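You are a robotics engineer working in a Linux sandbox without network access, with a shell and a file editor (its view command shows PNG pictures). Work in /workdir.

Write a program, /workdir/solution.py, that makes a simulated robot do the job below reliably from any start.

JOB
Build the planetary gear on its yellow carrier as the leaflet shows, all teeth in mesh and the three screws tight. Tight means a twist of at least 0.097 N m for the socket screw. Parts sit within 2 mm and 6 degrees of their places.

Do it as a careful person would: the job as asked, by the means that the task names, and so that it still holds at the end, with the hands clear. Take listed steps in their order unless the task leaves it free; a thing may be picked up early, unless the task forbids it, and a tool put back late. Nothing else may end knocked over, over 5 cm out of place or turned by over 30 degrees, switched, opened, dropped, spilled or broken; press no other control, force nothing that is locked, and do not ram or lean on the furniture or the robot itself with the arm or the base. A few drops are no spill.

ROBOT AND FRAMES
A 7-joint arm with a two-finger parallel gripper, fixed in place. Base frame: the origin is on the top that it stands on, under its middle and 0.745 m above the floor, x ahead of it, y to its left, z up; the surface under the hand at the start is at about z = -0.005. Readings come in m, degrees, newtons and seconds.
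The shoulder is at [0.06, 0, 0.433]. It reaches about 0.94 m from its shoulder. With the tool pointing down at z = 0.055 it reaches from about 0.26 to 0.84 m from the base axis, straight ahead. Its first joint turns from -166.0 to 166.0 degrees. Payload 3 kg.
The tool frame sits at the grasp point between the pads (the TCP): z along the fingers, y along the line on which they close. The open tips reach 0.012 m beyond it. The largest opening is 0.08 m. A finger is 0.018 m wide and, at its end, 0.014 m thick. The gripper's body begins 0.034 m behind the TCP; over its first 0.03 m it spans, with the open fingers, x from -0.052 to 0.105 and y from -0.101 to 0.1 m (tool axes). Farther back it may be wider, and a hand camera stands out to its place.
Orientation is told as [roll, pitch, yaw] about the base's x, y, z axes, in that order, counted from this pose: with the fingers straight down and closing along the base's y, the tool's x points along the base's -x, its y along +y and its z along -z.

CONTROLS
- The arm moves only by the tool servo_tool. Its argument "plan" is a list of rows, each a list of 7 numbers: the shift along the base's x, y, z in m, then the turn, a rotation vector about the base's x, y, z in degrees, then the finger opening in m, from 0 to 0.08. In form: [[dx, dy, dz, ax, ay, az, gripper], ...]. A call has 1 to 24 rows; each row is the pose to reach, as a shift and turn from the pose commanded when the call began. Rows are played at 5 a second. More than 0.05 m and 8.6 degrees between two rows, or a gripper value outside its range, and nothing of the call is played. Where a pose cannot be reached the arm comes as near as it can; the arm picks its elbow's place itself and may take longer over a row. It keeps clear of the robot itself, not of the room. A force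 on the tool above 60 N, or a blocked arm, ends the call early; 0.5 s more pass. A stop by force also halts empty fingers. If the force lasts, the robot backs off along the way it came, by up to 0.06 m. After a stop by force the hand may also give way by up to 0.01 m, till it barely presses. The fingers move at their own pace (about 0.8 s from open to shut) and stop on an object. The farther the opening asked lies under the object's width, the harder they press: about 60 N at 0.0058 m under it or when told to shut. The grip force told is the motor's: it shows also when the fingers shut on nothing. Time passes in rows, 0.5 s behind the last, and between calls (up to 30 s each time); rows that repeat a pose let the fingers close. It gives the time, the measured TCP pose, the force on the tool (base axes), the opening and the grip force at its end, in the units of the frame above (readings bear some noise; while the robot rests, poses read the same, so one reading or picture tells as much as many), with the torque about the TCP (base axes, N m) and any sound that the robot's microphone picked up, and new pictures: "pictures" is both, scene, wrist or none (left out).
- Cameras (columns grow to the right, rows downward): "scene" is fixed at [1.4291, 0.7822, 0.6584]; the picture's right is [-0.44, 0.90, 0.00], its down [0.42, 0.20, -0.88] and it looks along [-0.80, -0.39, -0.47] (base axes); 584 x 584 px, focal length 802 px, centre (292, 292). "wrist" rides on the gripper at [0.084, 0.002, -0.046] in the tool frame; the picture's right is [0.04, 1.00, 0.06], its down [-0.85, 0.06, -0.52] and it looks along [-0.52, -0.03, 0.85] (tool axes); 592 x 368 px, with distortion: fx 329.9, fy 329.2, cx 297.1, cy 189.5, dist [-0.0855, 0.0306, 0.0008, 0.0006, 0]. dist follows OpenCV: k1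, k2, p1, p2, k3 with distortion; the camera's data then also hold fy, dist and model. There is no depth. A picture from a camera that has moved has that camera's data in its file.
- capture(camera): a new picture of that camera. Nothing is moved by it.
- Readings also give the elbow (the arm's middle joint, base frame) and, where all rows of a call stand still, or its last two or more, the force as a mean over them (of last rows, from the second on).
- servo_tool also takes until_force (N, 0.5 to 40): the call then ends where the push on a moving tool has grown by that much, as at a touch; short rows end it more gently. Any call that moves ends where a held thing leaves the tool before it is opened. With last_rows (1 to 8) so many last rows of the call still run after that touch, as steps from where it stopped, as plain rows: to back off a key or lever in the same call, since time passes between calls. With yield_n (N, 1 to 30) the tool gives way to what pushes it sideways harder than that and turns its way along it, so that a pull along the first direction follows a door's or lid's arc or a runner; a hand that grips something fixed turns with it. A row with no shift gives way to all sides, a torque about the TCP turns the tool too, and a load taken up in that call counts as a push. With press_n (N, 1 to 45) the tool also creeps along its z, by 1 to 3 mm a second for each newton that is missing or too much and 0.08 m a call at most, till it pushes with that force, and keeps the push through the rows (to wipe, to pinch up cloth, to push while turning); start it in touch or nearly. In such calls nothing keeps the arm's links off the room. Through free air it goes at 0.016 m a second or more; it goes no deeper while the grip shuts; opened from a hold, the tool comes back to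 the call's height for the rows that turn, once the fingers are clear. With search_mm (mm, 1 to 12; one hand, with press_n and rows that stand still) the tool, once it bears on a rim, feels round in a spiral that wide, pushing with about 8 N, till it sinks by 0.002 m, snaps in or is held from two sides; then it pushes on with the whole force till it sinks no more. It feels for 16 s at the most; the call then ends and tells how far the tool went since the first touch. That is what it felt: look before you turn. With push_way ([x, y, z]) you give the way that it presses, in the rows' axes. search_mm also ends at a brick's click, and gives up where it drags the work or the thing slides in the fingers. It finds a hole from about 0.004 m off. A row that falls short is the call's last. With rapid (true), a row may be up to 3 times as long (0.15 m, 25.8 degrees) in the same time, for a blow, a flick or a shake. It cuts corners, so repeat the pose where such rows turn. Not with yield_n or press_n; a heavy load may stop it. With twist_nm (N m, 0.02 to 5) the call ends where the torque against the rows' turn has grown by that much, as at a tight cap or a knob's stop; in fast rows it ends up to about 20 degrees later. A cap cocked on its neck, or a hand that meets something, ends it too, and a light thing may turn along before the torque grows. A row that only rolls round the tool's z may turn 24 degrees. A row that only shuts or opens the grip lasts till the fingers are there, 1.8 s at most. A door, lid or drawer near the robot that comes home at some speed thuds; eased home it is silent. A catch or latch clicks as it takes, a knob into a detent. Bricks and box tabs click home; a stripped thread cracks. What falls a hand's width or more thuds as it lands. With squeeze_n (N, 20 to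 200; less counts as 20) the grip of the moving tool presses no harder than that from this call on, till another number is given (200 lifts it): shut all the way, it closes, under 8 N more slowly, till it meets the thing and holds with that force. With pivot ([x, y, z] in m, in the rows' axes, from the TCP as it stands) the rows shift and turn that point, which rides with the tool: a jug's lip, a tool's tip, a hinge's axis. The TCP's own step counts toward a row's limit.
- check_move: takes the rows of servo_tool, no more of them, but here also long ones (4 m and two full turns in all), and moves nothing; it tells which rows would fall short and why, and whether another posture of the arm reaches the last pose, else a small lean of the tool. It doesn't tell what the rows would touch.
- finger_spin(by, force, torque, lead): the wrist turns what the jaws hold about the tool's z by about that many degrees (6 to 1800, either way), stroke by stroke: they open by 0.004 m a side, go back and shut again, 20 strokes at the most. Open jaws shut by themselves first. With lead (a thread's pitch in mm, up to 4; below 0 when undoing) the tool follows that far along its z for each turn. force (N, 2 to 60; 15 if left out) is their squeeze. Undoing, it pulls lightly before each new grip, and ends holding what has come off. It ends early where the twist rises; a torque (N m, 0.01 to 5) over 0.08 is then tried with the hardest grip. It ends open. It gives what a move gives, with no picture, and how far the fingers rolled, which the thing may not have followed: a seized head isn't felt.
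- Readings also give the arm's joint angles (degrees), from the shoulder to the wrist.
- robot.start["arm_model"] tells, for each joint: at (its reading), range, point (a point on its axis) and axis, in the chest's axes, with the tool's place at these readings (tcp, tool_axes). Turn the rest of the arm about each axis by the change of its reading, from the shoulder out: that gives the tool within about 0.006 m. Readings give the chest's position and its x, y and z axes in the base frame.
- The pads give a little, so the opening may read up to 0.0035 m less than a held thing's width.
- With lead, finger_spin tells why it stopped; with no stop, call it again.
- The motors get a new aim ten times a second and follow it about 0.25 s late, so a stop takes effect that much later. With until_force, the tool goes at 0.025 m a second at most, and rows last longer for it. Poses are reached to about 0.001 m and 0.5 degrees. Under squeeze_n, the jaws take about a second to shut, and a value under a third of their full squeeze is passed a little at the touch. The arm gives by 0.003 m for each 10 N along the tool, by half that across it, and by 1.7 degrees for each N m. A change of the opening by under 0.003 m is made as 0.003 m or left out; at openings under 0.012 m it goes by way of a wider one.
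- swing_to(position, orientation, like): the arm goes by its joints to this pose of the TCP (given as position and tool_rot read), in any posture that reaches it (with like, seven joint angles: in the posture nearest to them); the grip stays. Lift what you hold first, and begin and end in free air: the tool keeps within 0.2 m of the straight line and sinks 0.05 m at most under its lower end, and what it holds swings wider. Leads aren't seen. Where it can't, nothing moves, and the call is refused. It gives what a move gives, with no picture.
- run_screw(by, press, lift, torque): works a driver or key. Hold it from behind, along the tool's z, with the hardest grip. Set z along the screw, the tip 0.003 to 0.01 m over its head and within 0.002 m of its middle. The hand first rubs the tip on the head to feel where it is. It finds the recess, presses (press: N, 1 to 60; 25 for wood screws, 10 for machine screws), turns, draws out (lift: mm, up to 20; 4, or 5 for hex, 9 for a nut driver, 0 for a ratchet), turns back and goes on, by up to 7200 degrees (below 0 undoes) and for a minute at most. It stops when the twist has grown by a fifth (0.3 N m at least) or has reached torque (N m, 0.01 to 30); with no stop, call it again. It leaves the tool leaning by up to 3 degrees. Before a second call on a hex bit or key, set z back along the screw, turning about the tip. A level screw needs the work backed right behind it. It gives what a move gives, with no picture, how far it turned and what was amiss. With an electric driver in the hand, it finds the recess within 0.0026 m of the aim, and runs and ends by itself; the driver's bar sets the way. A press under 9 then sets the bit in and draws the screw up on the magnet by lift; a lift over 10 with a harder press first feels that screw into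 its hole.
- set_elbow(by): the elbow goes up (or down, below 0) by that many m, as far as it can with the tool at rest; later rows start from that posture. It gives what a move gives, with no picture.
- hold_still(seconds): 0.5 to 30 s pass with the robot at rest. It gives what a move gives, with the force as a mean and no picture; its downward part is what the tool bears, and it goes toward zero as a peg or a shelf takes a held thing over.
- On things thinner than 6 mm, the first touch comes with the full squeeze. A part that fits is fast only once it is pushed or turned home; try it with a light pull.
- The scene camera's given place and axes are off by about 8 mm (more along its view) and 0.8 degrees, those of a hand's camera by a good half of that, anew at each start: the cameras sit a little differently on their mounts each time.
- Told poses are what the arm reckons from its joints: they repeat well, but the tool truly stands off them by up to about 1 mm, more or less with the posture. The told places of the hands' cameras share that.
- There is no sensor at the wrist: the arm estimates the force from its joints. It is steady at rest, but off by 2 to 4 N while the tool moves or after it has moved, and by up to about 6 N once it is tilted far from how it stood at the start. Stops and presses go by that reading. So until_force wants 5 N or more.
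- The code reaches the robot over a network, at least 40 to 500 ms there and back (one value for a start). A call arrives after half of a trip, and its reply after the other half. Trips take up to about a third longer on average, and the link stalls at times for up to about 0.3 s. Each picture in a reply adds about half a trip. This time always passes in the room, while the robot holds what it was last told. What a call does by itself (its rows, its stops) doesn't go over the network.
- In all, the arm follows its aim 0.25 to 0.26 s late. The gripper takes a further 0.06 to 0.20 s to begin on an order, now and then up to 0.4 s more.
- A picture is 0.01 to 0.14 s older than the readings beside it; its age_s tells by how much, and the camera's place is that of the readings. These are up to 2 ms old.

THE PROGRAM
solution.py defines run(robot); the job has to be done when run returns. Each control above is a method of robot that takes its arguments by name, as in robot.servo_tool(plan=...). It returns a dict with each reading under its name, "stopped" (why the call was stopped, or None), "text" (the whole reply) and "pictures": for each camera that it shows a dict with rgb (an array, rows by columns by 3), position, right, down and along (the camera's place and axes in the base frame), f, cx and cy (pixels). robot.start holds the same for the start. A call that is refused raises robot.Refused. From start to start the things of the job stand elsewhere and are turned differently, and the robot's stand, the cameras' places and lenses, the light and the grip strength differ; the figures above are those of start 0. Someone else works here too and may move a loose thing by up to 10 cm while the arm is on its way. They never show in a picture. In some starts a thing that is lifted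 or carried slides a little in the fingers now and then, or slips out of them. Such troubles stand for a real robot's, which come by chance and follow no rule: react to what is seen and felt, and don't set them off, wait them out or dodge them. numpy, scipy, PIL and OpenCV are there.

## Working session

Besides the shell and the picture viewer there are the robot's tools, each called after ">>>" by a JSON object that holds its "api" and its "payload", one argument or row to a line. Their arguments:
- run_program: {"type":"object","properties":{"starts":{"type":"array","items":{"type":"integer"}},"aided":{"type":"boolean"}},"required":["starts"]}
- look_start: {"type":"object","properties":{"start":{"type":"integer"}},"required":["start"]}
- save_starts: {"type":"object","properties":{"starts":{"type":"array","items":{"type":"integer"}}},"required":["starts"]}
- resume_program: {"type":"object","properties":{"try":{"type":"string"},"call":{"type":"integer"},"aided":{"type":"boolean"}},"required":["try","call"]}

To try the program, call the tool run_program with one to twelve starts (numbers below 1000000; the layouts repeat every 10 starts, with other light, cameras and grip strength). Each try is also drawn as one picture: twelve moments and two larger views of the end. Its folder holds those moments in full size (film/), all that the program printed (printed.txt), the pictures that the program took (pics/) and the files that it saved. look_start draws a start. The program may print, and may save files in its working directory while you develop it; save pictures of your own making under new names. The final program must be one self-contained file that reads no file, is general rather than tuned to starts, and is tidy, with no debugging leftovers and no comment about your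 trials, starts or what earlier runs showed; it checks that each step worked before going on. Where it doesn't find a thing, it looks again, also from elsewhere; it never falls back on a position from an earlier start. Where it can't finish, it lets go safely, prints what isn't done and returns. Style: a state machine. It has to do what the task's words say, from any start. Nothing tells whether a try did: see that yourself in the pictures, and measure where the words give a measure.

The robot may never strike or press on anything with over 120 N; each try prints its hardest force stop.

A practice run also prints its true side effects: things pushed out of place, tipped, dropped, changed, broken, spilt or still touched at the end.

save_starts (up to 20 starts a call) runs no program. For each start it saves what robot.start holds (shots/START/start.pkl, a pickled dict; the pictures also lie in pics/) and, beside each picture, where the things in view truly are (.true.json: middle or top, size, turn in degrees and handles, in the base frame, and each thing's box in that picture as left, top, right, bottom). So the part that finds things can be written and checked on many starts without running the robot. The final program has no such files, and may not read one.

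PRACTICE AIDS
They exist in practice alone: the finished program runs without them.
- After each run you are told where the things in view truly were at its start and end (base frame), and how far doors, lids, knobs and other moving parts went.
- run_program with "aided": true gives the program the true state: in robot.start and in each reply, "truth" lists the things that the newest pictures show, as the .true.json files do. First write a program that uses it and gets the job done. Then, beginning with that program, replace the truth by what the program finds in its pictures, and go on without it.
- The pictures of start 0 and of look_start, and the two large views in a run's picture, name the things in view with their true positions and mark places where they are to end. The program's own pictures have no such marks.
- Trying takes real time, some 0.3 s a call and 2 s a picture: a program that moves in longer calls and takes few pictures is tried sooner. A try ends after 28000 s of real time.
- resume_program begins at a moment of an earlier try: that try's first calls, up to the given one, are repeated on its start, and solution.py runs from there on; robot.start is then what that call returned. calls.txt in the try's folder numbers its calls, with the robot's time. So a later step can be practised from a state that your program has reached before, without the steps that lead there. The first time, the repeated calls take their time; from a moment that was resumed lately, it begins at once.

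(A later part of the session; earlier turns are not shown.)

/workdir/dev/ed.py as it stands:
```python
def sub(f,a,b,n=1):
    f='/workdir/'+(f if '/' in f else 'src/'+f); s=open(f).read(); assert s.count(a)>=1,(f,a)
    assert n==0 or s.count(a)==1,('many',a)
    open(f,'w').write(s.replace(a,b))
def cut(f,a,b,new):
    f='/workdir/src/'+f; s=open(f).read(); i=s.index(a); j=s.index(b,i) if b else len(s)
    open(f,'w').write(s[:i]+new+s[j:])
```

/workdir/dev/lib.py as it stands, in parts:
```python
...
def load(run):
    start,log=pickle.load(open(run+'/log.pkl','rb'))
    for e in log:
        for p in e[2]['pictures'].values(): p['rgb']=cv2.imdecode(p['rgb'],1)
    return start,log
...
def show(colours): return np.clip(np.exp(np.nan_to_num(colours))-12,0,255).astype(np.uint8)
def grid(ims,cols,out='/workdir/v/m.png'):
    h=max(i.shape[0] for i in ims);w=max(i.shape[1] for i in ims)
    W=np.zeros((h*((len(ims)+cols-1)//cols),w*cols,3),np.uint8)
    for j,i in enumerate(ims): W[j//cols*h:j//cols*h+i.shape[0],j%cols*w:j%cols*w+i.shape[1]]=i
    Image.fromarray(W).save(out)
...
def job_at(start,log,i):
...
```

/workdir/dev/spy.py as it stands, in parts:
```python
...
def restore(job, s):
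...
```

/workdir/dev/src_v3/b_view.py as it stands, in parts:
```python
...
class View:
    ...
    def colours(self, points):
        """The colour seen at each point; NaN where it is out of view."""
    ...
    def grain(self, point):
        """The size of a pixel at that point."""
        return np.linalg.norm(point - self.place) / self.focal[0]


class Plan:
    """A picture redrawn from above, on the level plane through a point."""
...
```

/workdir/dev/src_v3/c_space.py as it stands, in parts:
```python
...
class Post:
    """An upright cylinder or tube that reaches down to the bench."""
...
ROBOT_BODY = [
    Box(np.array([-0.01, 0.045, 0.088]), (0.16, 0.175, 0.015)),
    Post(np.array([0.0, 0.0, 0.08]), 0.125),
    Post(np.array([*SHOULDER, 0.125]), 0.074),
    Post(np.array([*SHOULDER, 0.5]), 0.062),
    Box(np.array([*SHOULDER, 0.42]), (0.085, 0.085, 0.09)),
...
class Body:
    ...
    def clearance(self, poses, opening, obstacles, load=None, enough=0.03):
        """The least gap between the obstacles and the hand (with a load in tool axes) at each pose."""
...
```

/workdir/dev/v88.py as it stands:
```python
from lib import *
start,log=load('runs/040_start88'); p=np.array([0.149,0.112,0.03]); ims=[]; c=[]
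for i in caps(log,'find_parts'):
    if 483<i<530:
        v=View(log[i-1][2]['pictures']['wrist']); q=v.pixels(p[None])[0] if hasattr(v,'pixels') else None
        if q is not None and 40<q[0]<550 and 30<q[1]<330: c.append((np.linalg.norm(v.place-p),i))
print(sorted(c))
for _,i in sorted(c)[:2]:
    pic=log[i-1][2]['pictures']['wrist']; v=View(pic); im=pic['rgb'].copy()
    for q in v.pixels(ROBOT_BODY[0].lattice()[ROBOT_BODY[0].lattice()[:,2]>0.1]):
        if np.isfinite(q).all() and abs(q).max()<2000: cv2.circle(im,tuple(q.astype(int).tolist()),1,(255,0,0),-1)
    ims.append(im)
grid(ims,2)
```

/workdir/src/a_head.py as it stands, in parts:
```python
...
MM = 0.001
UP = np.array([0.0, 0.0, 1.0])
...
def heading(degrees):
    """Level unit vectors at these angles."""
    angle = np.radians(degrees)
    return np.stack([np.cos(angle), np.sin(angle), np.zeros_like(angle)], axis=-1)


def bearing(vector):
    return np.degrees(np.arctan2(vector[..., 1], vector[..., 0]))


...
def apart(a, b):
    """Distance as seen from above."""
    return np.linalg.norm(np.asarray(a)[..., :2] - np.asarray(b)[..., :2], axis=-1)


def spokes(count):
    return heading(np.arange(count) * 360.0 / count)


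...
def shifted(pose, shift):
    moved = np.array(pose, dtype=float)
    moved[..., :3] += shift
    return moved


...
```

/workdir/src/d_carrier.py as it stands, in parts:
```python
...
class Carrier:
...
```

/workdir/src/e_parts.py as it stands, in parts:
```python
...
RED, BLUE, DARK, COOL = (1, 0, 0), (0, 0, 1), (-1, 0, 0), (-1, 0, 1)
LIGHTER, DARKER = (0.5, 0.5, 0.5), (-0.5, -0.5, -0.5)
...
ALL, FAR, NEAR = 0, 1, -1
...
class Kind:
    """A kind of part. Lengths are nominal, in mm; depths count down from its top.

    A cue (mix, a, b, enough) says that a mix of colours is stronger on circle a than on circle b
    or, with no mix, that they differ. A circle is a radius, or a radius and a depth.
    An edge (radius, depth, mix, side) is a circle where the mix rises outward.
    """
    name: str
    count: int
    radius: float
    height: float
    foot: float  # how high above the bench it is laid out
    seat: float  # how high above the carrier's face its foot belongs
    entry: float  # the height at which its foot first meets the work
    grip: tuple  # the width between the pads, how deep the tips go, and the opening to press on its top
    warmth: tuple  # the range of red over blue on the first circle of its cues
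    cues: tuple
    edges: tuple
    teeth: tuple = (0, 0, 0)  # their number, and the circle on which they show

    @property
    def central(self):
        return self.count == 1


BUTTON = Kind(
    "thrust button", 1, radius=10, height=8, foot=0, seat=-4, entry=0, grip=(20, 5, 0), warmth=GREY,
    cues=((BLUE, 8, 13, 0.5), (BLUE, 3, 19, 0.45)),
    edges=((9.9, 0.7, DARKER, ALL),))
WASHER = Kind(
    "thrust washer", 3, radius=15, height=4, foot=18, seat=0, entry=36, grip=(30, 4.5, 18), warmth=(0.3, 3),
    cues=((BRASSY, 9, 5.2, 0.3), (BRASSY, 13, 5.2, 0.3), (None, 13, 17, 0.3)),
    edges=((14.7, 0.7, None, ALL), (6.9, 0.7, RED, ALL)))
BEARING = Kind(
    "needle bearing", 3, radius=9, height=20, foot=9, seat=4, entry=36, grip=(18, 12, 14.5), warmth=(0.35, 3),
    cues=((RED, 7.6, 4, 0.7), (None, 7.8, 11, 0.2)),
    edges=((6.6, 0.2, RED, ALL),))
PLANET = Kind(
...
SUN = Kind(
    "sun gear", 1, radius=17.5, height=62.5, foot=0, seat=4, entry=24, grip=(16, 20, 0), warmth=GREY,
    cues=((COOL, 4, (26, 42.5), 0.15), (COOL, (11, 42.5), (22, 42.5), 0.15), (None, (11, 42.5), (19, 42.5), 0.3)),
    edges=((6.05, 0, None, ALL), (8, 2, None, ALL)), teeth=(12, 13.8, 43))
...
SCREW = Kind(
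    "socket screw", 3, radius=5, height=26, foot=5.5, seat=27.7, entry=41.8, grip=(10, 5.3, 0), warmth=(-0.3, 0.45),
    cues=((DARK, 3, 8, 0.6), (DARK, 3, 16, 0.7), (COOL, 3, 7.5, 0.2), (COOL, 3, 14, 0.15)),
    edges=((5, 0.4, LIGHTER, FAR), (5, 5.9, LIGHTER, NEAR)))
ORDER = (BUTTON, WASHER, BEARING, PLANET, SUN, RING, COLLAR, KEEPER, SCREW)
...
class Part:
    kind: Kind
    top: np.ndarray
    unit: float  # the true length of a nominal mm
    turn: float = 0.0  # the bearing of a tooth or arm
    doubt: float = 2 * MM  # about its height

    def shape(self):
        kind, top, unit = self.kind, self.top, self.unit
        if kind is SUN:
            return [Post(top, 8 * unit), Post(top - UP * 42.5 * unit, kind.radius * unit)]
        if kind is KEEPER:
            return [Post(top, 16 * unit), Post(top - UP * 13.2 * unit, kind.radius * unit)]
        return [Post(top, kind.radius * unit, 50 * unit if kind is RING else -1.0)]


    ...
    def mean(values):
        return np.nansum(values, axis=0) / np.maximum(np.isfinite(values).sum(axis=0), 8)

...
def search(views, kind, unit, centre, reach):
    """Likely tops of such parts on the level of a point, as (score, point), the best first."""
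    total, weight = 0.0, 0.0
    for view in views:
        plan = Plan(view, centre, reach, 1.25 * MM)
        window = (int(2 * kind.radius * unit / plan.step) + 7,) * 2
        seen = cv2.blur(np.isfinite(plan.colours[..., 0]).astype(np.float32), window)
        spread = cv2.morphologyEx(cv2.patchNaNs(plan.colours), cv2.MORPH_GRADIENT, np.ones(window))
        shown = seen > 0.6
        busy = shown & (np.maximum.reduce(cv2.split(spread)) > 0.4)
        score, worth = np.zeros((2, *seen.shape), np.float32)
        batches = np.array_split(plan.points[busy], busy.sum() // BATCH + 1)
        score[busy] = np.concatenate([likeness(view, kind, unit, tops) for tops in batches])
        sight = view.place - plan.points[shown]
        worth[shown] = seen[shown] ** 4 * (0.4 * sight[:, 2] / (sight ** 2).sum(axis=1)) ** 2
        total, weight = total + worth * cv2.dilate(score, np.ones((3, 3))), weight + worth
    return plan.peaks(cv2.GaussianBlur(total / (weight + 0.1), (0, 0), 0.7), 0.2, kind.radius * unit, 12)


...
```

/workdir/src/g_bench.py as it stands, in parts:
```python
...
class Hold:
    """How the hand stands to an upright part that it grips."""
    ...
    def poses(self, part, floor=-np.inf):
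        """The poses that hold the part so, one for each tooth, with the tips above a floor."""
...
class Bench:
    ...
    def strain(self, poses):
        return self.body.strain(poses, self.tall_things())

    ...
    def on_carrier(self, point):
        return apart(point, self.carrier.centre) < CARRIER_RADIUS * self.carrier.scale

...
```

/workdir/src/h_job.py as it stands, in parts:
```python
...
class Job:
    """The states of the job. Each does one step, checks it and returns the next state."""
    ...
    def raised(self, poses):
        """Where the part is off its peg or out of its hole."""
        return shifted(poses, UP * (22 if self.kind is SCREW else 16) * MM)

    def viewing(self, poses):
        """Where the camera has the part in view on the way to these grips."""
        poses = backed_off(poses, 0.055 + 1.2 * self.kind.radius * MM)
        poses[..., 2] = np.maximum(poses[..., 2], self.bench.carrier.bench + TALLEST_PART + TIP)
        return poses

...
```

```bash
cd /workdir && cat > dev/x.py <<'EOF'
from lib import *
def NOTE(*a): pass
start,log=load('runs/040_start88')
j=job_at(start,log,531); b=j.bench
p=[p for p in b.loose if p.kind is SUN][0]; print(p.top,b.carrier,b.leaflet.centre)
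j.kind,j.number=SUN,0
obstacles, opening = b.obstacles(without=p), j.opening(3.5 * MM)
for pitch in (32,38,44,50,56):
    hold=Hold(pitch,0); poses=hold.poses(p,b.carrier.bench+.0008)
    for k in range(len(poses)):
        if abs(poses[k,3])<31:
            g=np.array([j.body.clearance(shifted(poses[k:k+1],UP*2*MM),opening,[o])[0] for o in obstacles])*1000
            print(pitch,poses[k].round(3),[(n,round(x,1)) for n,x in enumerate(g) if x<12])
EOF
python3 dev/x.py; python3 dev/v88.py
```

```text
[0.1537 0.1093 0.0516] Carrier(centre=array([0.4749, 0.0993, 0.0109]), turn=19.969758534129863, scale=0.9580950258417974) [0.2528 0.4228 0.0924]
32 [ 0.153  0.109  0.047  0.    32.     0.   ] [(0, 1.0), (7, -12.5)]
32 [ 0.153  0.109  0.047 30.    32.     0.   ] [(0, -7.9), (2, 5.4), (3, 10.4), (7, -6.0)]
32 [  0.153   0.11    0.047 -30.     32.      0.   ] [(0, -7.9), (1, -5.9), (2, -28.8), (3, -16.8), (7, -2.1)]
38 [ 0.154  0.109  0.047  0.    38.     0.   ] [(0, 6.7), (7, -15.1)]
38 [ 0.154  0.11   0.047 30.    38.     0.   ] [(0, -5.1), (7, -11.3)]
38 [  0.154   0.109   0.047 -30.     38.      0.   ] [(0, -5.1), (1, -3.5), (2, -25.5), (3, -13.5), (7, 2.7)]
44 [ 0.156  0.109  0.047  0.    44.     0.   ] [(0, 11.8), (7, -2.9)]
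44 [ 0.156  0.11   0.047 30.    44.     0.   ] [(0, -17.0), (7, -14.3)]
44 [  0.156   0.108   0.047 -30.     44.      0.   ] [(0, -17.0), (1, -4.2), (2, -21.8), (3, -9.8), (7, 7.2)]
50 [ 0.157  0.109  0.047  0.    50.     0.   ] [(7, -4.8)]
50 [ 0.157  0.111  0.047 30.    50.     0.   ] [(0, -15.6), (7, -19.6)]
50 [  0.157   0.107   0.047 -30.     50.      0.   ] [(0, -15.6), (1, -1.8), (2, -17.8), (3, -5.8), (7, 11.3)]
56 [ 0.159  0.109  0.046  0.    56.     0.   ] [(7, -6.4)]
56 [ 0.158  0.112  0.046 30.    56.     0.   ] [(0, -13.6), (7, -24.1)]
56 [  0.158   0.107   0.046 -30.     56.      0.   ] [(0, -15.2), (1, -1.3), (2, -13.8), (3, -1.8)]
[(0.29085737054439587, 525), (0.41404098830912867, 498), (0.4635827757801189, 501)]
```

View /workdir/v/m.png

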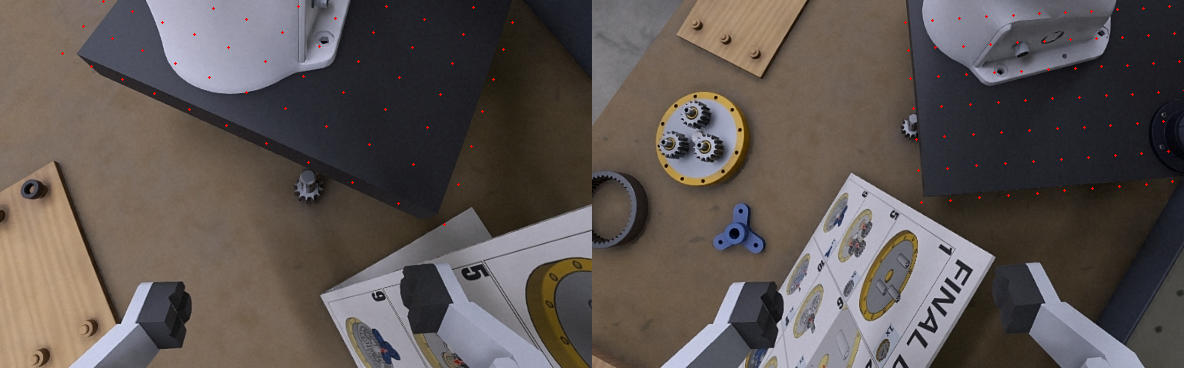

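```bash
cd /workdir && cat > dev/x.py <<'EOF'
from lib import *
def NOTE(*a): pass
start,log=load('runs/040_start88')
j=job_at(start,log,531); b=j.bench
p=[p for p in b.loose if p.kind is SUN][0]; p.top[:2]=[.149,.112]
j.kind,j.number=SUN,0
obstacles, opening = b.obstacles(without=p), j.opening(3.5 * MM)
for pitch in (38,44,50,56):
  for tw in (25,20,15,10):
    hold=Hold(pitch,tw); poses=hold.poses(p,b.carrier.bench+.0008)
    for k in range(len(poses)):
        if -21<(poses[k,3])<0:
            q=poses[k:k+1]
            print(pitch,poses[k,3].round(3),[round(j.body.clearance(s,opening,obstacles)[0]*1000,1) for s in (shifted(q,UP*2*MM),shifted(q,UP*5*MM),j.raised(q),j.viewing(q))],b.strain(q).round(1),j.body.clearance(q,opening,ROBOT_BODY)*1000)
EOF
python3 dev/x.py
```

```text
38 -5.0 [-6.8, -6.8, -2.8, 24.5] [0.5] [-6.8351]
38 -10.0 [-15.7, -13.2, -2.8, 27.1] [0.6] [-15.7151]
38 -15.0 [-16.2, -15.7, -3.8, 24.4] [0.6] [-15.8387]
38 -20.0 [-2.9, -4.9, -5.2, 21.4] [0.7] [-2.9271]
44 -5.0 [-2.4, -2.4, -12.5, 30.0] [0.3] [-1.197]
44 -10.0 [-10.1, -10.1, -2.0, 30.0] [0.4] [-10.1414]
44 -15.0 [-17.0, -14.0, -2.7, 30.0] [0.4] [-15.0103]
44 -20.0 [-17.0, -14.2, -2.7, 28.2] [0.5] [-15.759]
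50 -5.0 [-4.1, -2.9, -12.9, 30.0] [0.2] [4.324]
50 -10.0 [-4.7, -4.7, -4.4, 30.0] [0.2] [-4.6836]
50 -15.0 [-13.7, -13.7, -2.4, 30.0] [0.3] [-13.5948]
50 -20.0 [-15.6, -15.4, -2.2, 30.0] [0.3] [-14.041]
56 -5.0 [-5.4, -3.9, -14.0, 30.0] [0.1] [9.6673]
56 -10.0 [-13.5, -13.5, -12.9, 30.0] [0.1] [0.5987]
56 -15.0 [-8.5, -8.5, -6.4, 30.0] [0.2] [-8.4974]
56 -20.0 [-13.6, -16.6, -13.1, 30.0] [0.2] [-11.6532]
```

```bash
cd /workdir && cat dev/slips.py; grep -h "TROUBLE" runs/0{27,31,38,40}_*/notes.txt | cut -d' ' -f3- | cut -c1-70 | sort | uniq -c | sort -rn | head -30
```

```text
from lib import *
import glob
for d in sorted(glob.glob('/workdir/runs/*')):
    try: notes=open(d+'/notes.txt').read()
    except: continue
    if 'held thing left' not in notes and 'slipped' not in notes and 'not in the fingers' not in notes: continue
    try: start,log=pickle.load(open(d+'/log.pkl','rb'))
    except Exception as e: print(d,'nolog'); continue
    kind=None; ng=0; g=dict(time=0,position=[0,0,0])
    for i,(n,kw,r,st,tag) in enumerate(log,1):
        if tag: kind=tag.get('kind')
        if 'squeeze_n' in kw and 'grasp' in st: ng+=1; g=r
        if 'held thing left' in (r.get('stopped') or ''):
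            print(d[14:],i,kind,'grasp#',ng,[x for x in st if x not in('play','play_all','run','_run')][:3],'dt %.1f'%(r['time']-g['time']),'d',np.round((np.array(r['position'])-g['position'])*1000),r.get('heard'))
     10 the arm does not reach the spacer collar
      8 no socket screw is found
      8 no free way is found
      7 the carrier is not found
      7 no way to grip a sun gear is found
      7 a move ended early (stopped in row 4: the held thing left the tool; th
      6 the needle bearing is not where it was
      6 the carrier is not where it was
      5 a pose is out of reach
      5 a move ended early (stopped in row 8: the arm was blocked (forearm on 
      5 a move ended early (stopped in row 5: the held thing left the tool; th
      4 the socket screw does not go in
      3 the needle bearing does not go in
      2 the thrust washer does not go in
      2 the sun gear is not where it was
      2 the socket screw is not where it was
      2 the planet gear is not in the fingers
      2 the needle bearing is not in the fingers
      2 the needle bearing is not in its seat
      2 no sun gear is found
      2 a move ended early (stopped in row 7: the held thing left the tool; th
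      1 the thrust button is not in the fingers
      1 the spacer collar is not where it was
      1 the keeper plate is not where it was
      1 the keeper plate is not in its seat
      1 no way to grip the socket screw is found
      1 a move fell short
      1 a move ended early (stopped in row 8: the held thing left the tool; th
      1 a move ended early (stopped in row 8: the arm was blocked; the command
      1 a move ended early (stopped in row 6: the held thing left the tool; th
```

```bash
cd /workdir && timeout 500 python3 dev/slips.py | cut -c1-150
```

```text
007_start0 89 thrust button grasp# 1 ['grasp', 'go', 'follow'] dt 2.6 d [ 0. -0. 56.] None
009_start0 634 socket screw grasp# 18 ['tighten'] dt 53.4 d [ 398. -117.   40.] None
022_start38 414 planet gear grasp# 10 ['carry', 'look_at_carrier', 'travel'] dt 5.4 d [ 94. 100. 101.] thud
022_start38 746 spacer collar grasp# 17 ['carry', 'look_at_carrier', 'travel'] dt 4.9 d [62. 46. 86.] None
027_start41 561 spacer collar grasp# 15 ['grasp', 'go'] dt 1.9 d [ 0.  1. 16.] None
027_start45 332 planet gear grasp# 8 ['carry', 'look_at_carrier', 'travel'] dt 6.3 d [97. 14. 98.] thud
027_start48 312 planet gear grasp# 8 ['grasp', 'go'] dt 3.1 d [-0.  1. 84.] None
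031_start53 126 thrust washer grasp# 2 ['carry', 'look_at_carrier', 'travel'] dt 6.4 d [142. -13. 109.] None
031_start56 332 needle bearing grasp# 7 ['grasp', 'go'] dt 2.8 d [-0. -0. 66.] None
031_start56 1127 socket screw grasp# 22 ['recover', 'let_go', 'travel'] dt 148.2 d [-234. -219.  128.] thud
031_start57 122 thrust washer grasp# 2 ['carry', 'look_at_carrier', 'travel'] dt 5.4 d [-161.  -33.  104.] thud
031_start59 648 spacer collar grasp# 15 ['carry', 'look_at_carrier', 'travel'] dt 6.2 d [94. 70. 77.] None
038_start71 440 sun gear grasp# 11 ['grasp', 'go'] dt 3.6 d [  2. -28.  77.] None
038_start71 587 spacer collar grasp# 14 ['carry', 'look_at_carrier', 'travel'] dt 8.4 d [ 189. -117.  100.] thud
038_start79 154 thrust washer grasp# 3 ['grasp', 'go'] dt 2.8 d [-1. -0. 68.] None
040_start80 368 planet gear grasp# 9 ['grasp', 'go'] dt 3.1 d [-1. -1. 73.] None
040_start80 460 planet gear grasp# 11 ['grasp', 'go'] dt 3.3 d [-0.  0. 68.] None
040_start80 548 sun gear grasp# 13 ['grasp', 'go'] dt 3.3 d [-0. -0. 66.] None
040_start81 166 thrust washer grasp# 3 ['carry', 'look_at_carrier', 'travel'] dt 5.9 d [ 92. -40.  97.] thud
040_start81 843 socket screw grasp# 19 ['carry', 'look_at_carrier', 'travel'] dt 8.2 d [-179.  197.   87.] thud
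040_start86 87 thrust button grasp# 1 ['grasp', 'go'] dt 3.0 d [10.  3. 64.] None
040_start89 566 spacer collar grasp# 13 ['carry', 'look_at_carrier', 'travel'] dt 5.5 d [ 99. 107.  88.] None
```

```bash
cd /workdir && cat > dev/x.py <<'EOF'
from lib import *
D=pickle.load(open('dev/drops.pkl','rb')); ims=[]
for k,(views,T,s,start) in D.items():
    c=Carrier(*s['carrier']); print(k,len(views),round(c.bench,4),round(c.scale,3))
    for t in T:
        if 'socket s' in t['name'] or 'bearing' in t['name'] and t['tilt']>20:
            print('  ',t['name'],t['centre'],t['tilt'],t['yaw'],t.get('size'))
            p=np.array(t['centre'])
            vs=sorted((v for v in views if np.isfinite(v.colours(p+spokes(6)*.02)).all()),key=lambda v:np.linalg.norm(v.place-p))
            for v in (vs+vs+vs)[:3]: ims.append(show(Plan(v,p,0.03,0.00045).colours))
grid(ims,9)
print([t for t in T if 'block' in t['name'] or 'board' in t['name'] or 'rack' in t['name']][:3])
EOF
python3 dev/x.py
```

```text
20 18 -0.0041 1.052
   needle bearing [0.496, 0.335, 0.006] 180 -18.0 [0.019, 0.019, 0.021]
   needle bearing [0.631, 0.24, 0.005] 90 -65.0 [0.019, 0.019, 0.021]
21 18 -0.0038 1.022
24 18 -0.0043 0.933
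   needle bearing [0.516, 0.136, 0.005] 180 129.0 [0.017, 0.017, 0.019]
26 18 -0.0059 0.938
   needle bearing [0.318, 0.08, 0.002] 90 -118.0 [0.017, 0.017, 0.019]
[]
```

View /workdir/v/m.png

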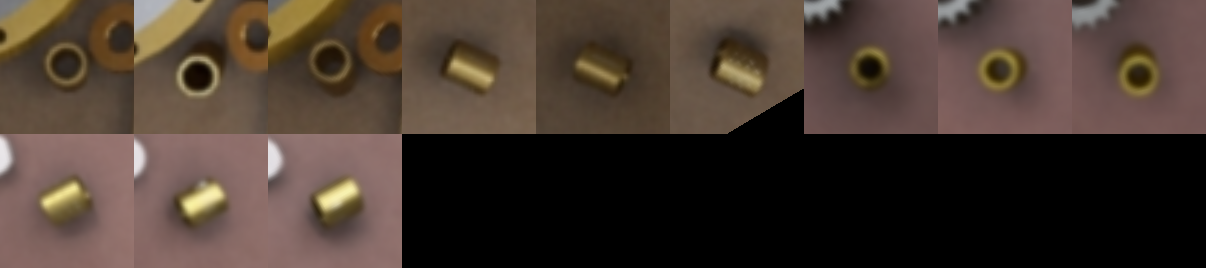

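```bash
cd /workdir && python3 dev/dr2.py; ls runs/051_start20; grep dropped runs/051_start2*/notes.txt | grep screw | cut -c9-110
```

```text
20 [('thr', 159), ('nee', 180), ('nee', 90)]
[-0.0628 -0.0248]
21 []
[ 0.0988 -0.821 ]
24 [('nee', 180)]
[0.2225 0.1663]
26 [('nee', 90), ('spa', 180)]
[ 0.3241 -0.0379]
calls.txt
film
film.png
log.pkl
notes.txt
pics
printed.txt
solution.py
_start20/notes.txt:92 dropped socket screw 0 [-0.0105 0.4182 0.1043 78.1 0. -0.1 ]
_start20/notes.txt:108 dropped socket screw 13 [ 0.4487 0.2226 0.1363 74.9 -0.1 -0.1 ]
_start20/notes.txt:141 dropped socket screw 7 [ 0.4507 0.2242 0.1362 224.7 -12. -0.1 ]
_start21/notes.txt:94 dropped socket screw 0 [ 0.4554 -0.685 0.0932 -185.8 38. 0.3 ]
_start21/notes.txt:110 dropped socket screw 5 [ 0.2831 -0.4138 0.1361 -120.3 43.9 0.2 ]
_start21/notes.txt:126 dropped socket screw 5 [ 0.283 -0.4125 0.1368 -120. 37.9 0.3 ]
_start24/notes.txt:89 dropped socket screw 0 [ 0.6379 0.5473 0.0903 -84.2 38.1 0.1 ]
_start24/notes.txt:105 dropped socket screw 1 [ 0.4895 0.3176 0.136 -32. 37.8 -0.4 ]
_start24/notes.txt:148 dropped socket screw 7 [ 0.4883 0.3203 0.1356 100.2 43.9 0.1 ]
_start26/notes.txt:89 dropped socket screw 0 [ 0.7862 0.324 0.1003 -0.1 -12.1 0.1 ]
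_start26/notes.txt:105 dropped socket screw 4 [ 0.5676 0.1124 0.1342 85.8 -11.8 -0.2 ]
_start26/notes.txt:122 dropped socket screw 4 [ 0.5689 0.1138 0.1343 -52. 37.9 0.1 ]
```

View /workdir/v/m.png

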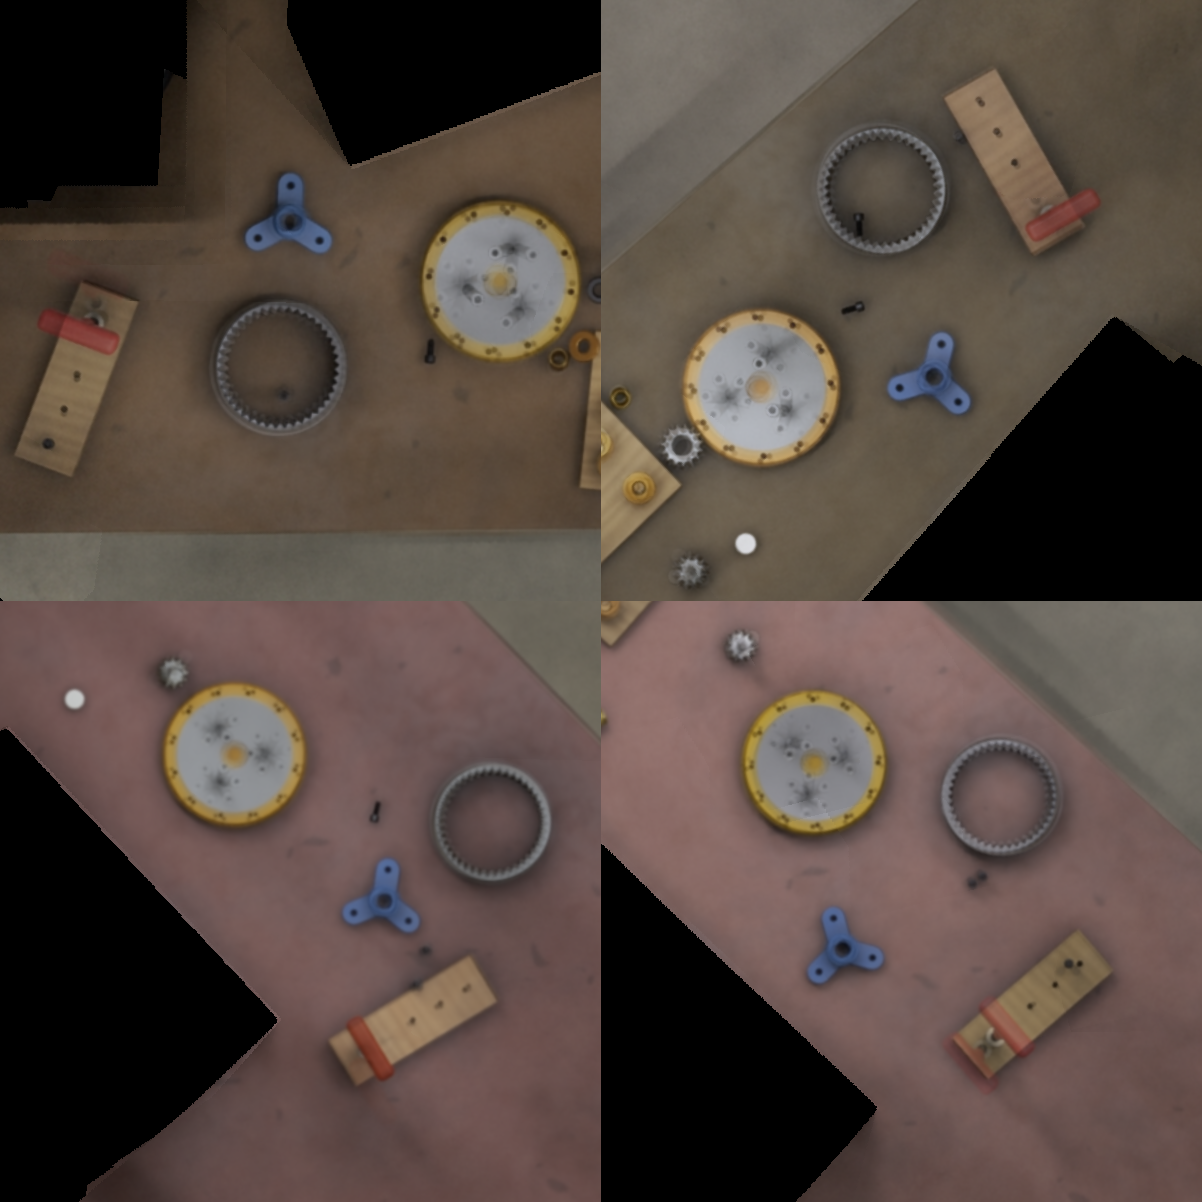

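```bash
cd /workdir && cat > dev/dset.py <<'EOF'
from lib import *
def NOTE(*a): pass
import lib; lib.NOTE=NOTE
D=pickle.load(open('/workdir/dev/drops.pkl','rb'))
STAND={'20':[(.220,.369,0),(-.012,.418,5.5)],'21':[(.458,-.681,0)],'24':[(.647,.515,0),(.640,.551,0)],'26':[(.695,.244,0),(.706,.239,0),(.790,.323,20)]}
LIE={'20':[(.367,.326)],'21':[(.357,-.598),(.351,-.513)],'24':[(.598,.377)],'26':[]}
def jobof(k):
    views,T,s,start=D[k]
    class R: Refused=Exception
    R.start=start; j=Job(R()); restore(j,s); return j,views
EOF
cat > dev/x.py <<'EOF'
from dset import *
ims=[]
for k in D:
    j,views=jobof(k); b=j.bench
    for x,y,f in STAND[k]:
        p=np.array([x,y,b.carrier.bench+(26+f)*b.unit])
        vs=sorted((v for v in views if np.isfinite(v.colours(p+spokes(6)*.02)).all()),key=lambda v:np.linalg.norm(v.place-p))
        for v in (vs*5)[:5]: ims.append(show(Plan(v,p,0.03,0.0005).colours))
grid(ims,10)
EOF
python3 dev/x.py
```

```text
(no output)
```

View /workdir/v/m.png

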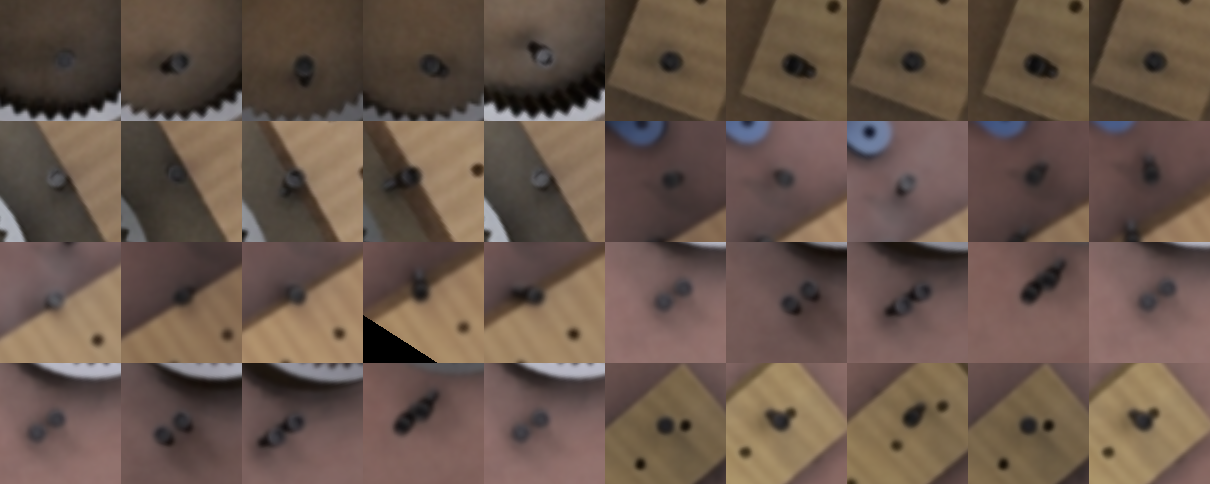

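```bash
cd /workdir && cat dev/ts.py && cat > dev/x.py <<'EOF'
from dset import *
import time
BL=((-1,0,0),(-2.5,0,2.5))
sets={
'old':SCREW.cues,
'a':((COOL,3,8,0.12),(COOL,3,14,0.12),(DARK,(1,9),(9,9),0.3),(DARK,(1,9),(16,9),0.3)),
'b':((BL,3,8,0.45),(COOL,3,14,0.12),(BL,(1,9),(9,9),0.5)),
'c':((BL,3,8,0.5),(BL,3,16,0.6),(COOL,3,7.5,0.12),(BL,(1,12),(9,12),0.5)),
}
for name,cues in sets.items():
  K=replace(SCREW,cues=cues); print(name)
  for k in D:
    j,views=jobof(k); b=j.bench
    level=np.append(b.carrier.centre[:2],b.carrier.bench+26*b.unit)
    f=[(s,p) for s,p in search(views,K,b.unit,level,0.55) if not b.on_carrier(p)]
    T=D[k][1]
    def tag(p):
        if any(apart(p,q)<.005 for q in STAND[k]): return 'T'
        if any(apart(p,q)<.02 for q in LIE[k]): return 'L'
        t=min(T,key=lambda t:apart(t['centre'],p)); return t['name'][:3] if apart(t['centre'],p)<max(t['size'][:2])/2+.003 else '?'
    print('  ',k,' '.join(f'{tag(p)}{s:.2f}' for s,p in f))
EOF
time python3 dev/x.py
```

```text
from lib import *
import lib
start,log=pickle.load(open('../runs/037_start59/log.pkl','rb'))
class R: pass
R.start=start
for f in sys.argv[1:]:
    got=[]; lib._ns['NOTE']=lambda *a:got.append(a)
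    s,items=pickle.load(open(f,'rb')); j=Job(R()); restore(j,s); b=j.bench; old=b.loose; b.loose=[]
    views=[]
    for r,t in items:
        p=dict(r['pictures']['wrist']); p['rgb']=cv2.imdecode(p['rgb'],1); v=View(p); b.correct(v)
        for side in (1,-1): v.blank(finger_points(t['width'],side,1.5)@tool_axes(t['pose']).T+t['pose'][:3])
        views.append(v)
    ok=b.take_stock(views)
    print(f[-6:-4],ok,'sun',[a[3] for a in got if a[1]=='sun gear'],'low',min((a[3],a[1]) for a in got),'moved',[(p.kind.name,round(min(apart(p.top,q.top) for q in old if q.kind is p.kind)*1000)) for p in b.loose if min([apart(p.top,q.top) for q in old if q.kind is p.kind]+[9])>.004 and any(q.kind is p.kind for q in old)],flush=True)
old
   20 T0.89 spa0.26 T0.25 spa0.22
   21 spa0.20
   24 T0.30 T0.25 spa0.23 spa0.22
   26 T0.79 T0.26 T0.22
a
   20 T0.92 T0.56 spa0.54 spa0.52 spa0.50 spa0.49 spa0.47 spa0.43 spa0.41 ?0.29 L0.27 pla0.23
   21 T0.54 spa0.50 spa0.46 spa0.42 spa0.41 spa0.41 spa0.39 ?0.28 ?0.24 nee0.24 ?0.21 ?0.21
   24 T0.85 T0.76 spa0.62 spa0.60 spa0.60 spa0.58 spa0.44 spa0.36 pla0.22 pla0.21 pla0.20
   26 T0.88 T0.60 T0.59 spa0.52 spa0.52 spa0.51 spa0.49 spa0.35 ?0.23 ?0.23
b
   20 T0.92 T0.70 spa0.62 spa0.61 spa0.60 spa0.59 spa0.59 spa0.59 spa0.57 ?0.54 thr0.53 pla0.52
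   21 T0.86 thr0.68 thr0.63 thr0.63 spa0.61 spa0.57 spa0.57 spa0.56 spa0.56 pla0.55 spa0.54 pla0.52
   24 T0.80 T0.77 thr0.60 spa0.60 thr0.58 spa0.56 spa0.55 thr0.55 spa0.55 spa0.52 pla0.47 pla0.47
   26 thr0.94 T0.90 thr0.86 thr0.86 T0.73 T0.69 ?0.57 spa0.51 spa0.50 spa0.49 spa0.48 spa0.47
c
   20 T0.88 T0.59 spa0.54 spa0.49 spa0.48 spa0.47 spa0.45 spa0.44 pla0.40 pla0.38 ?0.37 pla0.37
   21 T0.69 spa0.48 thr0.47 spa0.44 spa0.44 spa0.44 spa0.42 thr0.41 pla0.40 thr0.39 pla0.38 pla0.37
   24 T0.62 T0.55 spa0.43 spa0.43 spa0.42 spa0.41 spa0.41 spa0.40 thr0.36 pla0.34 thr0.34 pla0.34
   26 T0.84 T0.62 T0.55 thr0.48 thr0.47 thr0.45 ?0.44 spa0.38 spa0.35 spa0.35 spa0.35 spa0.35
real	0m31.863s
user	0m31.646s
sys	0m0.368s
```

```bash
cd /workdir && cp -r src dev/src_v4 && cat > dev/x.py <<'EOF'
from ed import *
sub('e_parts.py','''    teeth: tuple = (0, 0, 0)  # their number, and the circle on which they show
''','''    teeth: tuple = (0, 0, 0)  # their number, and the circle on which they show
    profile: tuple = ()  # circles along a part that can topple, from its top to its foot
    tint: tuple = ()  # the mix by which its side stands out from the bench
''')
sub('e_parts.py','''    edges=((6.6, 0.2, RED, ALL),))''','''    edges=((6.6, 0.2, RED, ALL),),
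    profile=((9, 2), (9, 6), (9, 10), (9, 14), (9, 18)), tint=(0, 2, -2))''')
sub('e_parts.py','''    cues=((DARK, 3, 8, 0.6), (DARK, 3, 16, 0.7), (COOL, 3, 7.5, 0.2), (COOL, 3, 14, 0.15)),
    edges=((5, 0.4, LIGHTER, FAR), (5, 5.9, LIGHTER, NEAR)))''','''    cues=((COOL, 3, 8, 0.12), (COOL, 3, 14, 0.12), (DARK, (1, 9), (9, 9), 0.3), (DARK, (1, 9), (16, 9), 0.3)),
    edges=((5, 0.4, LIGHTER, FAR), (5, 5.9, LIGHTER, NEAR)),
    profile=((5, 1.5), (5, 3), (5, 4.5), (3, 9), (3, 14), (3, 19), (3, 24)), tint=DARK)''')
sub('e_parts.py','''    turn: float = 0.0  # the bearing of a tooth or arm
    doubt: float = 2 * MM  # about its height

    def shape(self):
        kind, top, unit = self.kind, self.top, self.unit
''','''    turn: float = 0.0  # the bearing of a tooth or arm, or of the top of a part that lies
    doubt: float = 2 * MM  # about its height
    lies: bool = False

    def on_axis(self, depth):
        return self.top - (self.kind.lying_axes(self.turn) if self.lies else UP) * depth * self.unit

    def righted(self, pose):
        """From a pose that holds the part as it is, the one that holds it upright with its top in place."""
        tilt = -self.kind.lean * np.sign(heading(pose[3]) @ heading(self.turn)) if self.lies else 0
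        offset = Rotation.from_rotvec(heading(pose[3] + 90) * tilt, degrees=True).apply(pose[:3] - self.top)
        return np.append(self.top + offset, pose[3:] + (0, tilt, 0))

    def shape(self):
        kind, top, unit = self.kind, self.top, self.unit
        if self.lies:
            return [Post(self.on_axis(depth) + UP * radius * unit, radius * unit) for radius, depth in kind.profile]
''')
sub('e_parts.py','''        return self.count == 1

''','''        return self.count == 1

    @property
    def lean(self):
        """How far from upright its axis is when it lies."""
        return np.degrees(np.arctan2(self.height - self.profile[2][1], self.radius - self.profile[-1][0]))

    def lying_axes(self, turns):
        return heading(turns) * np.sin(np.radians(self.lean)) + UP * np.cos(np.radians(self.lean))

''')
sub('e_parts.py',"0.2, kind.radius * unit, 12)","0.2, kind.radius * unit, 40)")
open('/workdir/src/e_side.py','w').write('''

# ---------------------------------------------------------------------------- parts that have toppled

def outline_match(view, part, guesses, margin):
    """How clearly the outline of a lying part shows, from 0 to 1. A guess is its middle and its bearing."""
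    kind, unit = part.kind, part.unit
    axes = kind.lying_axes(guesses[:, 3])
    tops = guesses[:, :3] + axes * kind.height / 2 * unit
    sight = (part.top - view.place) / np.linalg.norm(part.top - view.place)
    across = np.cross(axes, sight)
    across /= np.linalg.norm(across, axis=1, keepdims=True)
    bulge = np.cross(across, axes) * np.sign(axes @ sight)[:, None]

    def contrast(rims, outward):
        step = outward * max(margin, 1.5 * view.grain(part.top))
        change = (view.colours(np.array(rims) - step) - view.colours(np.array(rims) + step)) @ kind.tint
        return np.maximum(np.tanh(np.nan_to_num(change) / 0.5).mean(axis=0), 0)

    sides = [contrast([tops + (side * across * radius - axes * depth) * unit for radius, depth in kind.profile],
                      side * across) for side in (1, -1)]
    ends = [contrast([tops + ((y * across - end * x * bulge) * radius - axes * depth) * unit
                      for x, y, _ in heading([-30, 0, 30])], end * np.cross(sight, across))
            for end, radius, depth in ((1, kind.radius, 0), (-1, kind.profile[-1][0], kind.height))]
    return (np.prod(sides, axis=0) ** 2 * np.prod(ends, axis=0)) ** (1 / 6)


def fit_outline(views, part, reach):
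    """The lying part near a guess whose outline shows best in the views, as (score, part)."""
    ticks, heights = np.arange(-reach, reach + MM, 2 * MM), np.linspace(-1, 1, 3) * part.doubt
    guesses = np.append(part.on_axis(part.kind.height / 2), 0) + list(product(ticks, ticks, heights, range(0, 360, 15)))
    steps = np.array(list(product((0, -1, 1), repeat=4))) * (0.4, 0.4, 0.6, 2 / MM)
    for margin in np.array([2.5, 2.5, 2, 2, 1.5, 1.5, 1, 1, 0.5, 0.5, 0.3, 0.3]) * MM:
        score = np.mean([outline_match(view, part, guesses, margin) for view in views], axis=0)
        best = guesses[np.argsort(-score)[:6]]
        guesses = np.vstack(np.vstack([best, best[0] + (0, 0, 0, 180)])[:, None] + steps * margin)
    top = best[0, :3] + part.kind.lying_axes(best[0, 3]) * part.kind.height / 2 * part.unit
    return score.max(), replace(part, top=top, turn=best[0, 3])


def search_lying(views, kind, unit, centre, reach):
    """Blots of the tint of such parts on the level of a point, each as (score, part) fitted to the nearest views."""
    blot = replace(kind, radius=kind.height / 2, warmth=(-3, 3), cues=((kind.tint, 2, 18, 0.8),))
    for _, middle in search(views, blot, unit, centre, reach):
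        showing = [view for view in views if np.isfinite(view.colours(middle + spokes(8) * 0.02)).all()]
        showing.sort(key=lambda view: view.grain(middle))
        guess = Part(kind, middle + kind.lying_axes(0.0) * kind.height / 2 * unit, unit, doubt=5 * MM, lies=True)
        if showing:
            yield fit_outline(showing[:4], guess, 8 * MM)
''')
EOF
python3 dev/x.py && cat > dev/ly.py <<'EOF'
from dset import *
import time
for k in D:
    j,views=jobof(k); b=j.bench; T=D[k][1]
    for K in (SCREW,BEARING):
        t0=time.time()
        level=np.append(b.carrier.centre[:2],b.carrier.bench+K.radius*b.unit)
        f=sorted(search_lying(views,K,b.unit,level,.55),key=lambda x:-x[0])
        def tag(p):
            if any(apart(p,q)<.012 for q in STAND[k]): return 'S'
            if any(apart(p,q)<.02 for q in LIE[k]): return 'L'
            t=min(T,key=lambda t:apart(t['centre'],p)); return t['name'][:3]+('LIE' if t['tilt']==90 else '') if apart(t['centre'],p)<max(t['size'][:2])/2+.003 else '?'
        print(k,K.name[:3],len(f),round(time.time()-t0),' '.join(f'{tag(p.on_axis(K.height/2))}{s:.2f}/z{(p.top[2]-b.carrier.bench)/b.unit:.1f}/t{p.turn%360:.0f}' for s,p in f[:7]))
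EOF
python3 dev/ly.py
```

```text
20 soc 40 5 L0.63/z3.9/t92 thr0.59/z9.8/t251 sun0.52/z10.4/t190 rin0.43/z13.1/t112 rin0.42/z7.2/t270 pla0.42/z1.3/t8 kee0.41/z9.5/t288
20 nee 40 5 neeLIE0.82/z8.8/t24 ?0.80/z19.3/t173 ?0.50/z11.4/t172 ?0.49/z14.3/t48 ?0.49/z9.9/t221 ?0.49/z16.9/t190 ?0.48/z15.3/t161
21 soc 37 5 L0.62/z2.8/t342 ?0.56/z-2.5/t151 nee0.54/z18.3/t272 L0.51/z5.7/t101 pla0.47/z19.3/t274 rin0.47/z14.4/t205 pla0.47/z17.7/t221
21 nee 34 5 nee0.75/z19.4/t12 nee0.73/z12.1/t133 nee0.71/z19.0/t26 ?0.69/z19.2/t173 ?0.46/z17.7/t205 ?0.43/z13.9/t75 ?0.43/z17.4/t87
24 soc 40 5 L0.65/z2.9/t104 rin0.62/z19.8/t286 rin0.54/z21.4/t308 nee0.53/z21.4/t236 pla0.48/z19.9/t157 rin0.45/z7.0/t44 rin0.44/z11.6/t147
24 nee 39 4 nee0.87/z12.6/t153 ?0.85/z19.0/t89 nee0.74/z16.6/t256 nee0.71/z18.4/t115 ?0.59/z17.9/t86 ?0.58/z15.0/t220 ?0.58/z13.5/t116
26 soc 39 5 S0.56/z15.6/t324 pla0.50/z12.5/t38 S0.46/z18.6/t164 rin0.45/z13.0/t185 rin0.44/z13.3/t33 sun0.44/z12.3/t4 pla0.43/z21.3/t335
26 nee 40 4 ?0.89/z19.1/t306 neeLIE0.85/z10.2/t152 nee0.60/z16.6/t212 ?0.60/z15.9/t250 ?0.60/z15.0/t165 ?0.59/z18.0/t345 nee0.58/z19.0/t210
```

```bash
cd /workdir && cat > dev/x.py <<'EOF'
from ed import *
sub('e_side.py','''    ticks, heights = np.arange(-reach, reach + MM, 2 * MM), np.linspace(-1, 1, 3) * part.doubt
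    guesses = np.append(part.on_axis(part.kind.height / 2), 0) + list(product(ticks, ticks, heights, range(0, 360, 15)))
''','''    ticks, middle = np.arange(-reach, reach + MM, 2 * MM), part.on_axis(part.kind.height / 2)
    guesses = np.append(middle, 0) + list(product(ticks, ticks, [0], range(0, 360, 15)))
''')
sub('e_side.py','''for view in views], axis=0)
''','''for view in views], axis=0)
        score -= ((guesses[:, 2] - middle[2]) / (8 * MM)) ** 2
''')
sub('e_side.py','1.5 * view.grain','2 * view.grain')
sub('e_side.py',' doubt=5 * MM,','')
EOF
python3 dev/x.py; python3 dev/ly.py
```

```text
20 soc 40 4 L0.71/z5.3/t93 thr0.61/z6.5/t252 sun0.54/z6.8/t192 ?0.46/z6.5/t3 rin0.44/z6.2/t270 spa0.43/z6.5/t323 neeLIE0.43/z6.2/t30
20 nee 40 4 neeLIE0.85/z9.0/t204 ?0.58/z10.1/t11 ?0.57/z9.0/t42 ?0.57/z9.1/t8 ?0.56/z9.3/t176 ?0.55/z9.0/t62 ?0.55/z9.0/t110
21 soc 37 4 L0.70/z5.5/t341 ?0.62/z6.0/t145 L0.58/z6.2/t101 pla0.48/z7.1/t242 rin0.46/z6.6/t269 nee0.41/z7.1/t103 S0.41/z6.5/t72
21 nee 34 4 nee0.78/z9.1/t319 nee0.65/z10.2/t213 nee0.63/z10.0/t231 ?0.51/z9.8/t331 ?0.48/z9.5/t100 ?0.47/z9.0/t27 ?0.47/z8.8/t265
24 soc 40 4 L0.71/z5.8/t104 rin0.46/z6.3/t45 spa0.44/z6.7/t7 spa0.43/z6.5/t145 spa0.43/z6.4/t178 pla0.43/z6.0/t33 rin0.43/z6.8/t330
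24 nee 39 4 nee0.92/z9.3/t70 ?0.75/z10.3/t80 nee0.74/z10.0/t248 nee0.71/z9.8/t126 ?0.65/z9.2/t197 ?0.65/z9.0/t87 ?0.64/z9.1/t126
26 soc 39 4 S0.52/z6.3/t316 pla0.51/z6.8/t61 sun0.50/z6.4/t14 spa0.50/z6.3/t154 ?0.46/z6.2/t230 spa0.44/z6.5/t184 neeLIE0.43/z6.3/t324
26 nee 40 3 neeLIE0.89/z9.0/t152 ?0.76/z10.3/t329 ?0.65/z9.0/t355 ?0.65/z9.0/t354 ?0.64/z9.1/t340 ?0.64/z9.3/t100 ?0.63/z9.0/t249
```

```bash
cd /workdir && sed -i 's/for K in (SCREW,BEARING):/for K in [replace(BEARING,tint=t) for t in ((0,1,-1),(-.6,1.6,-1),(-1.2,2.2,-1))]:/; s#/z{(p.top\[2\]-b.carrier.bench)/b.unit:.1f}/t{p.turn%360:.0f}##' dev/ly.py && python3 dev/ly.py
```

```text
20 nee 25 3 neeLIE0.58 ?0.41 ?0.37 ?0.37 ?0.37 ?0.37 ?0.36
20 nee 20 3 neeLIE0.53 ?0.38 ?0.38 ?0.34 ?0.33 ?0.33 ?0.33
20 nee 19 3 neeLIE0.47 ?0.34 ?0.34 ?0.32 ?0.30 ?0.29 ?0.28
21 nee 26 3 nee0.54 nee0.44 nee0.42 ?0.32 ?0.30 ?0.30 ?0.28
21 nee 22 3 nee0.50 nee0.40 nee0.36 ?0.23 ?0.23 ?0.22 ?0.22
21 nee 20 3 nee0.44 nee0.34 nee0.30 ?0.19 ?0.17 ?0.16 ?0.14
24 nee 35 3 nee0.72 nee0.51 ?0.51 nee0.47 ?0.45 ?0.44 ?0.44
24 nee 33 3 nee0.73 nee0.48 nee0.44 ?0.41 ?0.40 ?0.40 ?0.40
24 nee 39 3 nee0.75 nee0.44 nee0.40 thr0.37 ?0.36 ?0.35 ?0.35
26 nee 25 3 neeLIE0.63 ?0.55 ?0.46 ?0.46 ?0.46 ?0.45 ?0.44
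26 nee 19 2 neeLIE0.67 ?0.49 ?0.43 ?0.43 ?0.43 ?0.41 ?0.41
26 nee 26 3 neeLIE0.71 ?0.42 ?0.41 ?0.40 ?0.40 ?0.40 ?0.38
```

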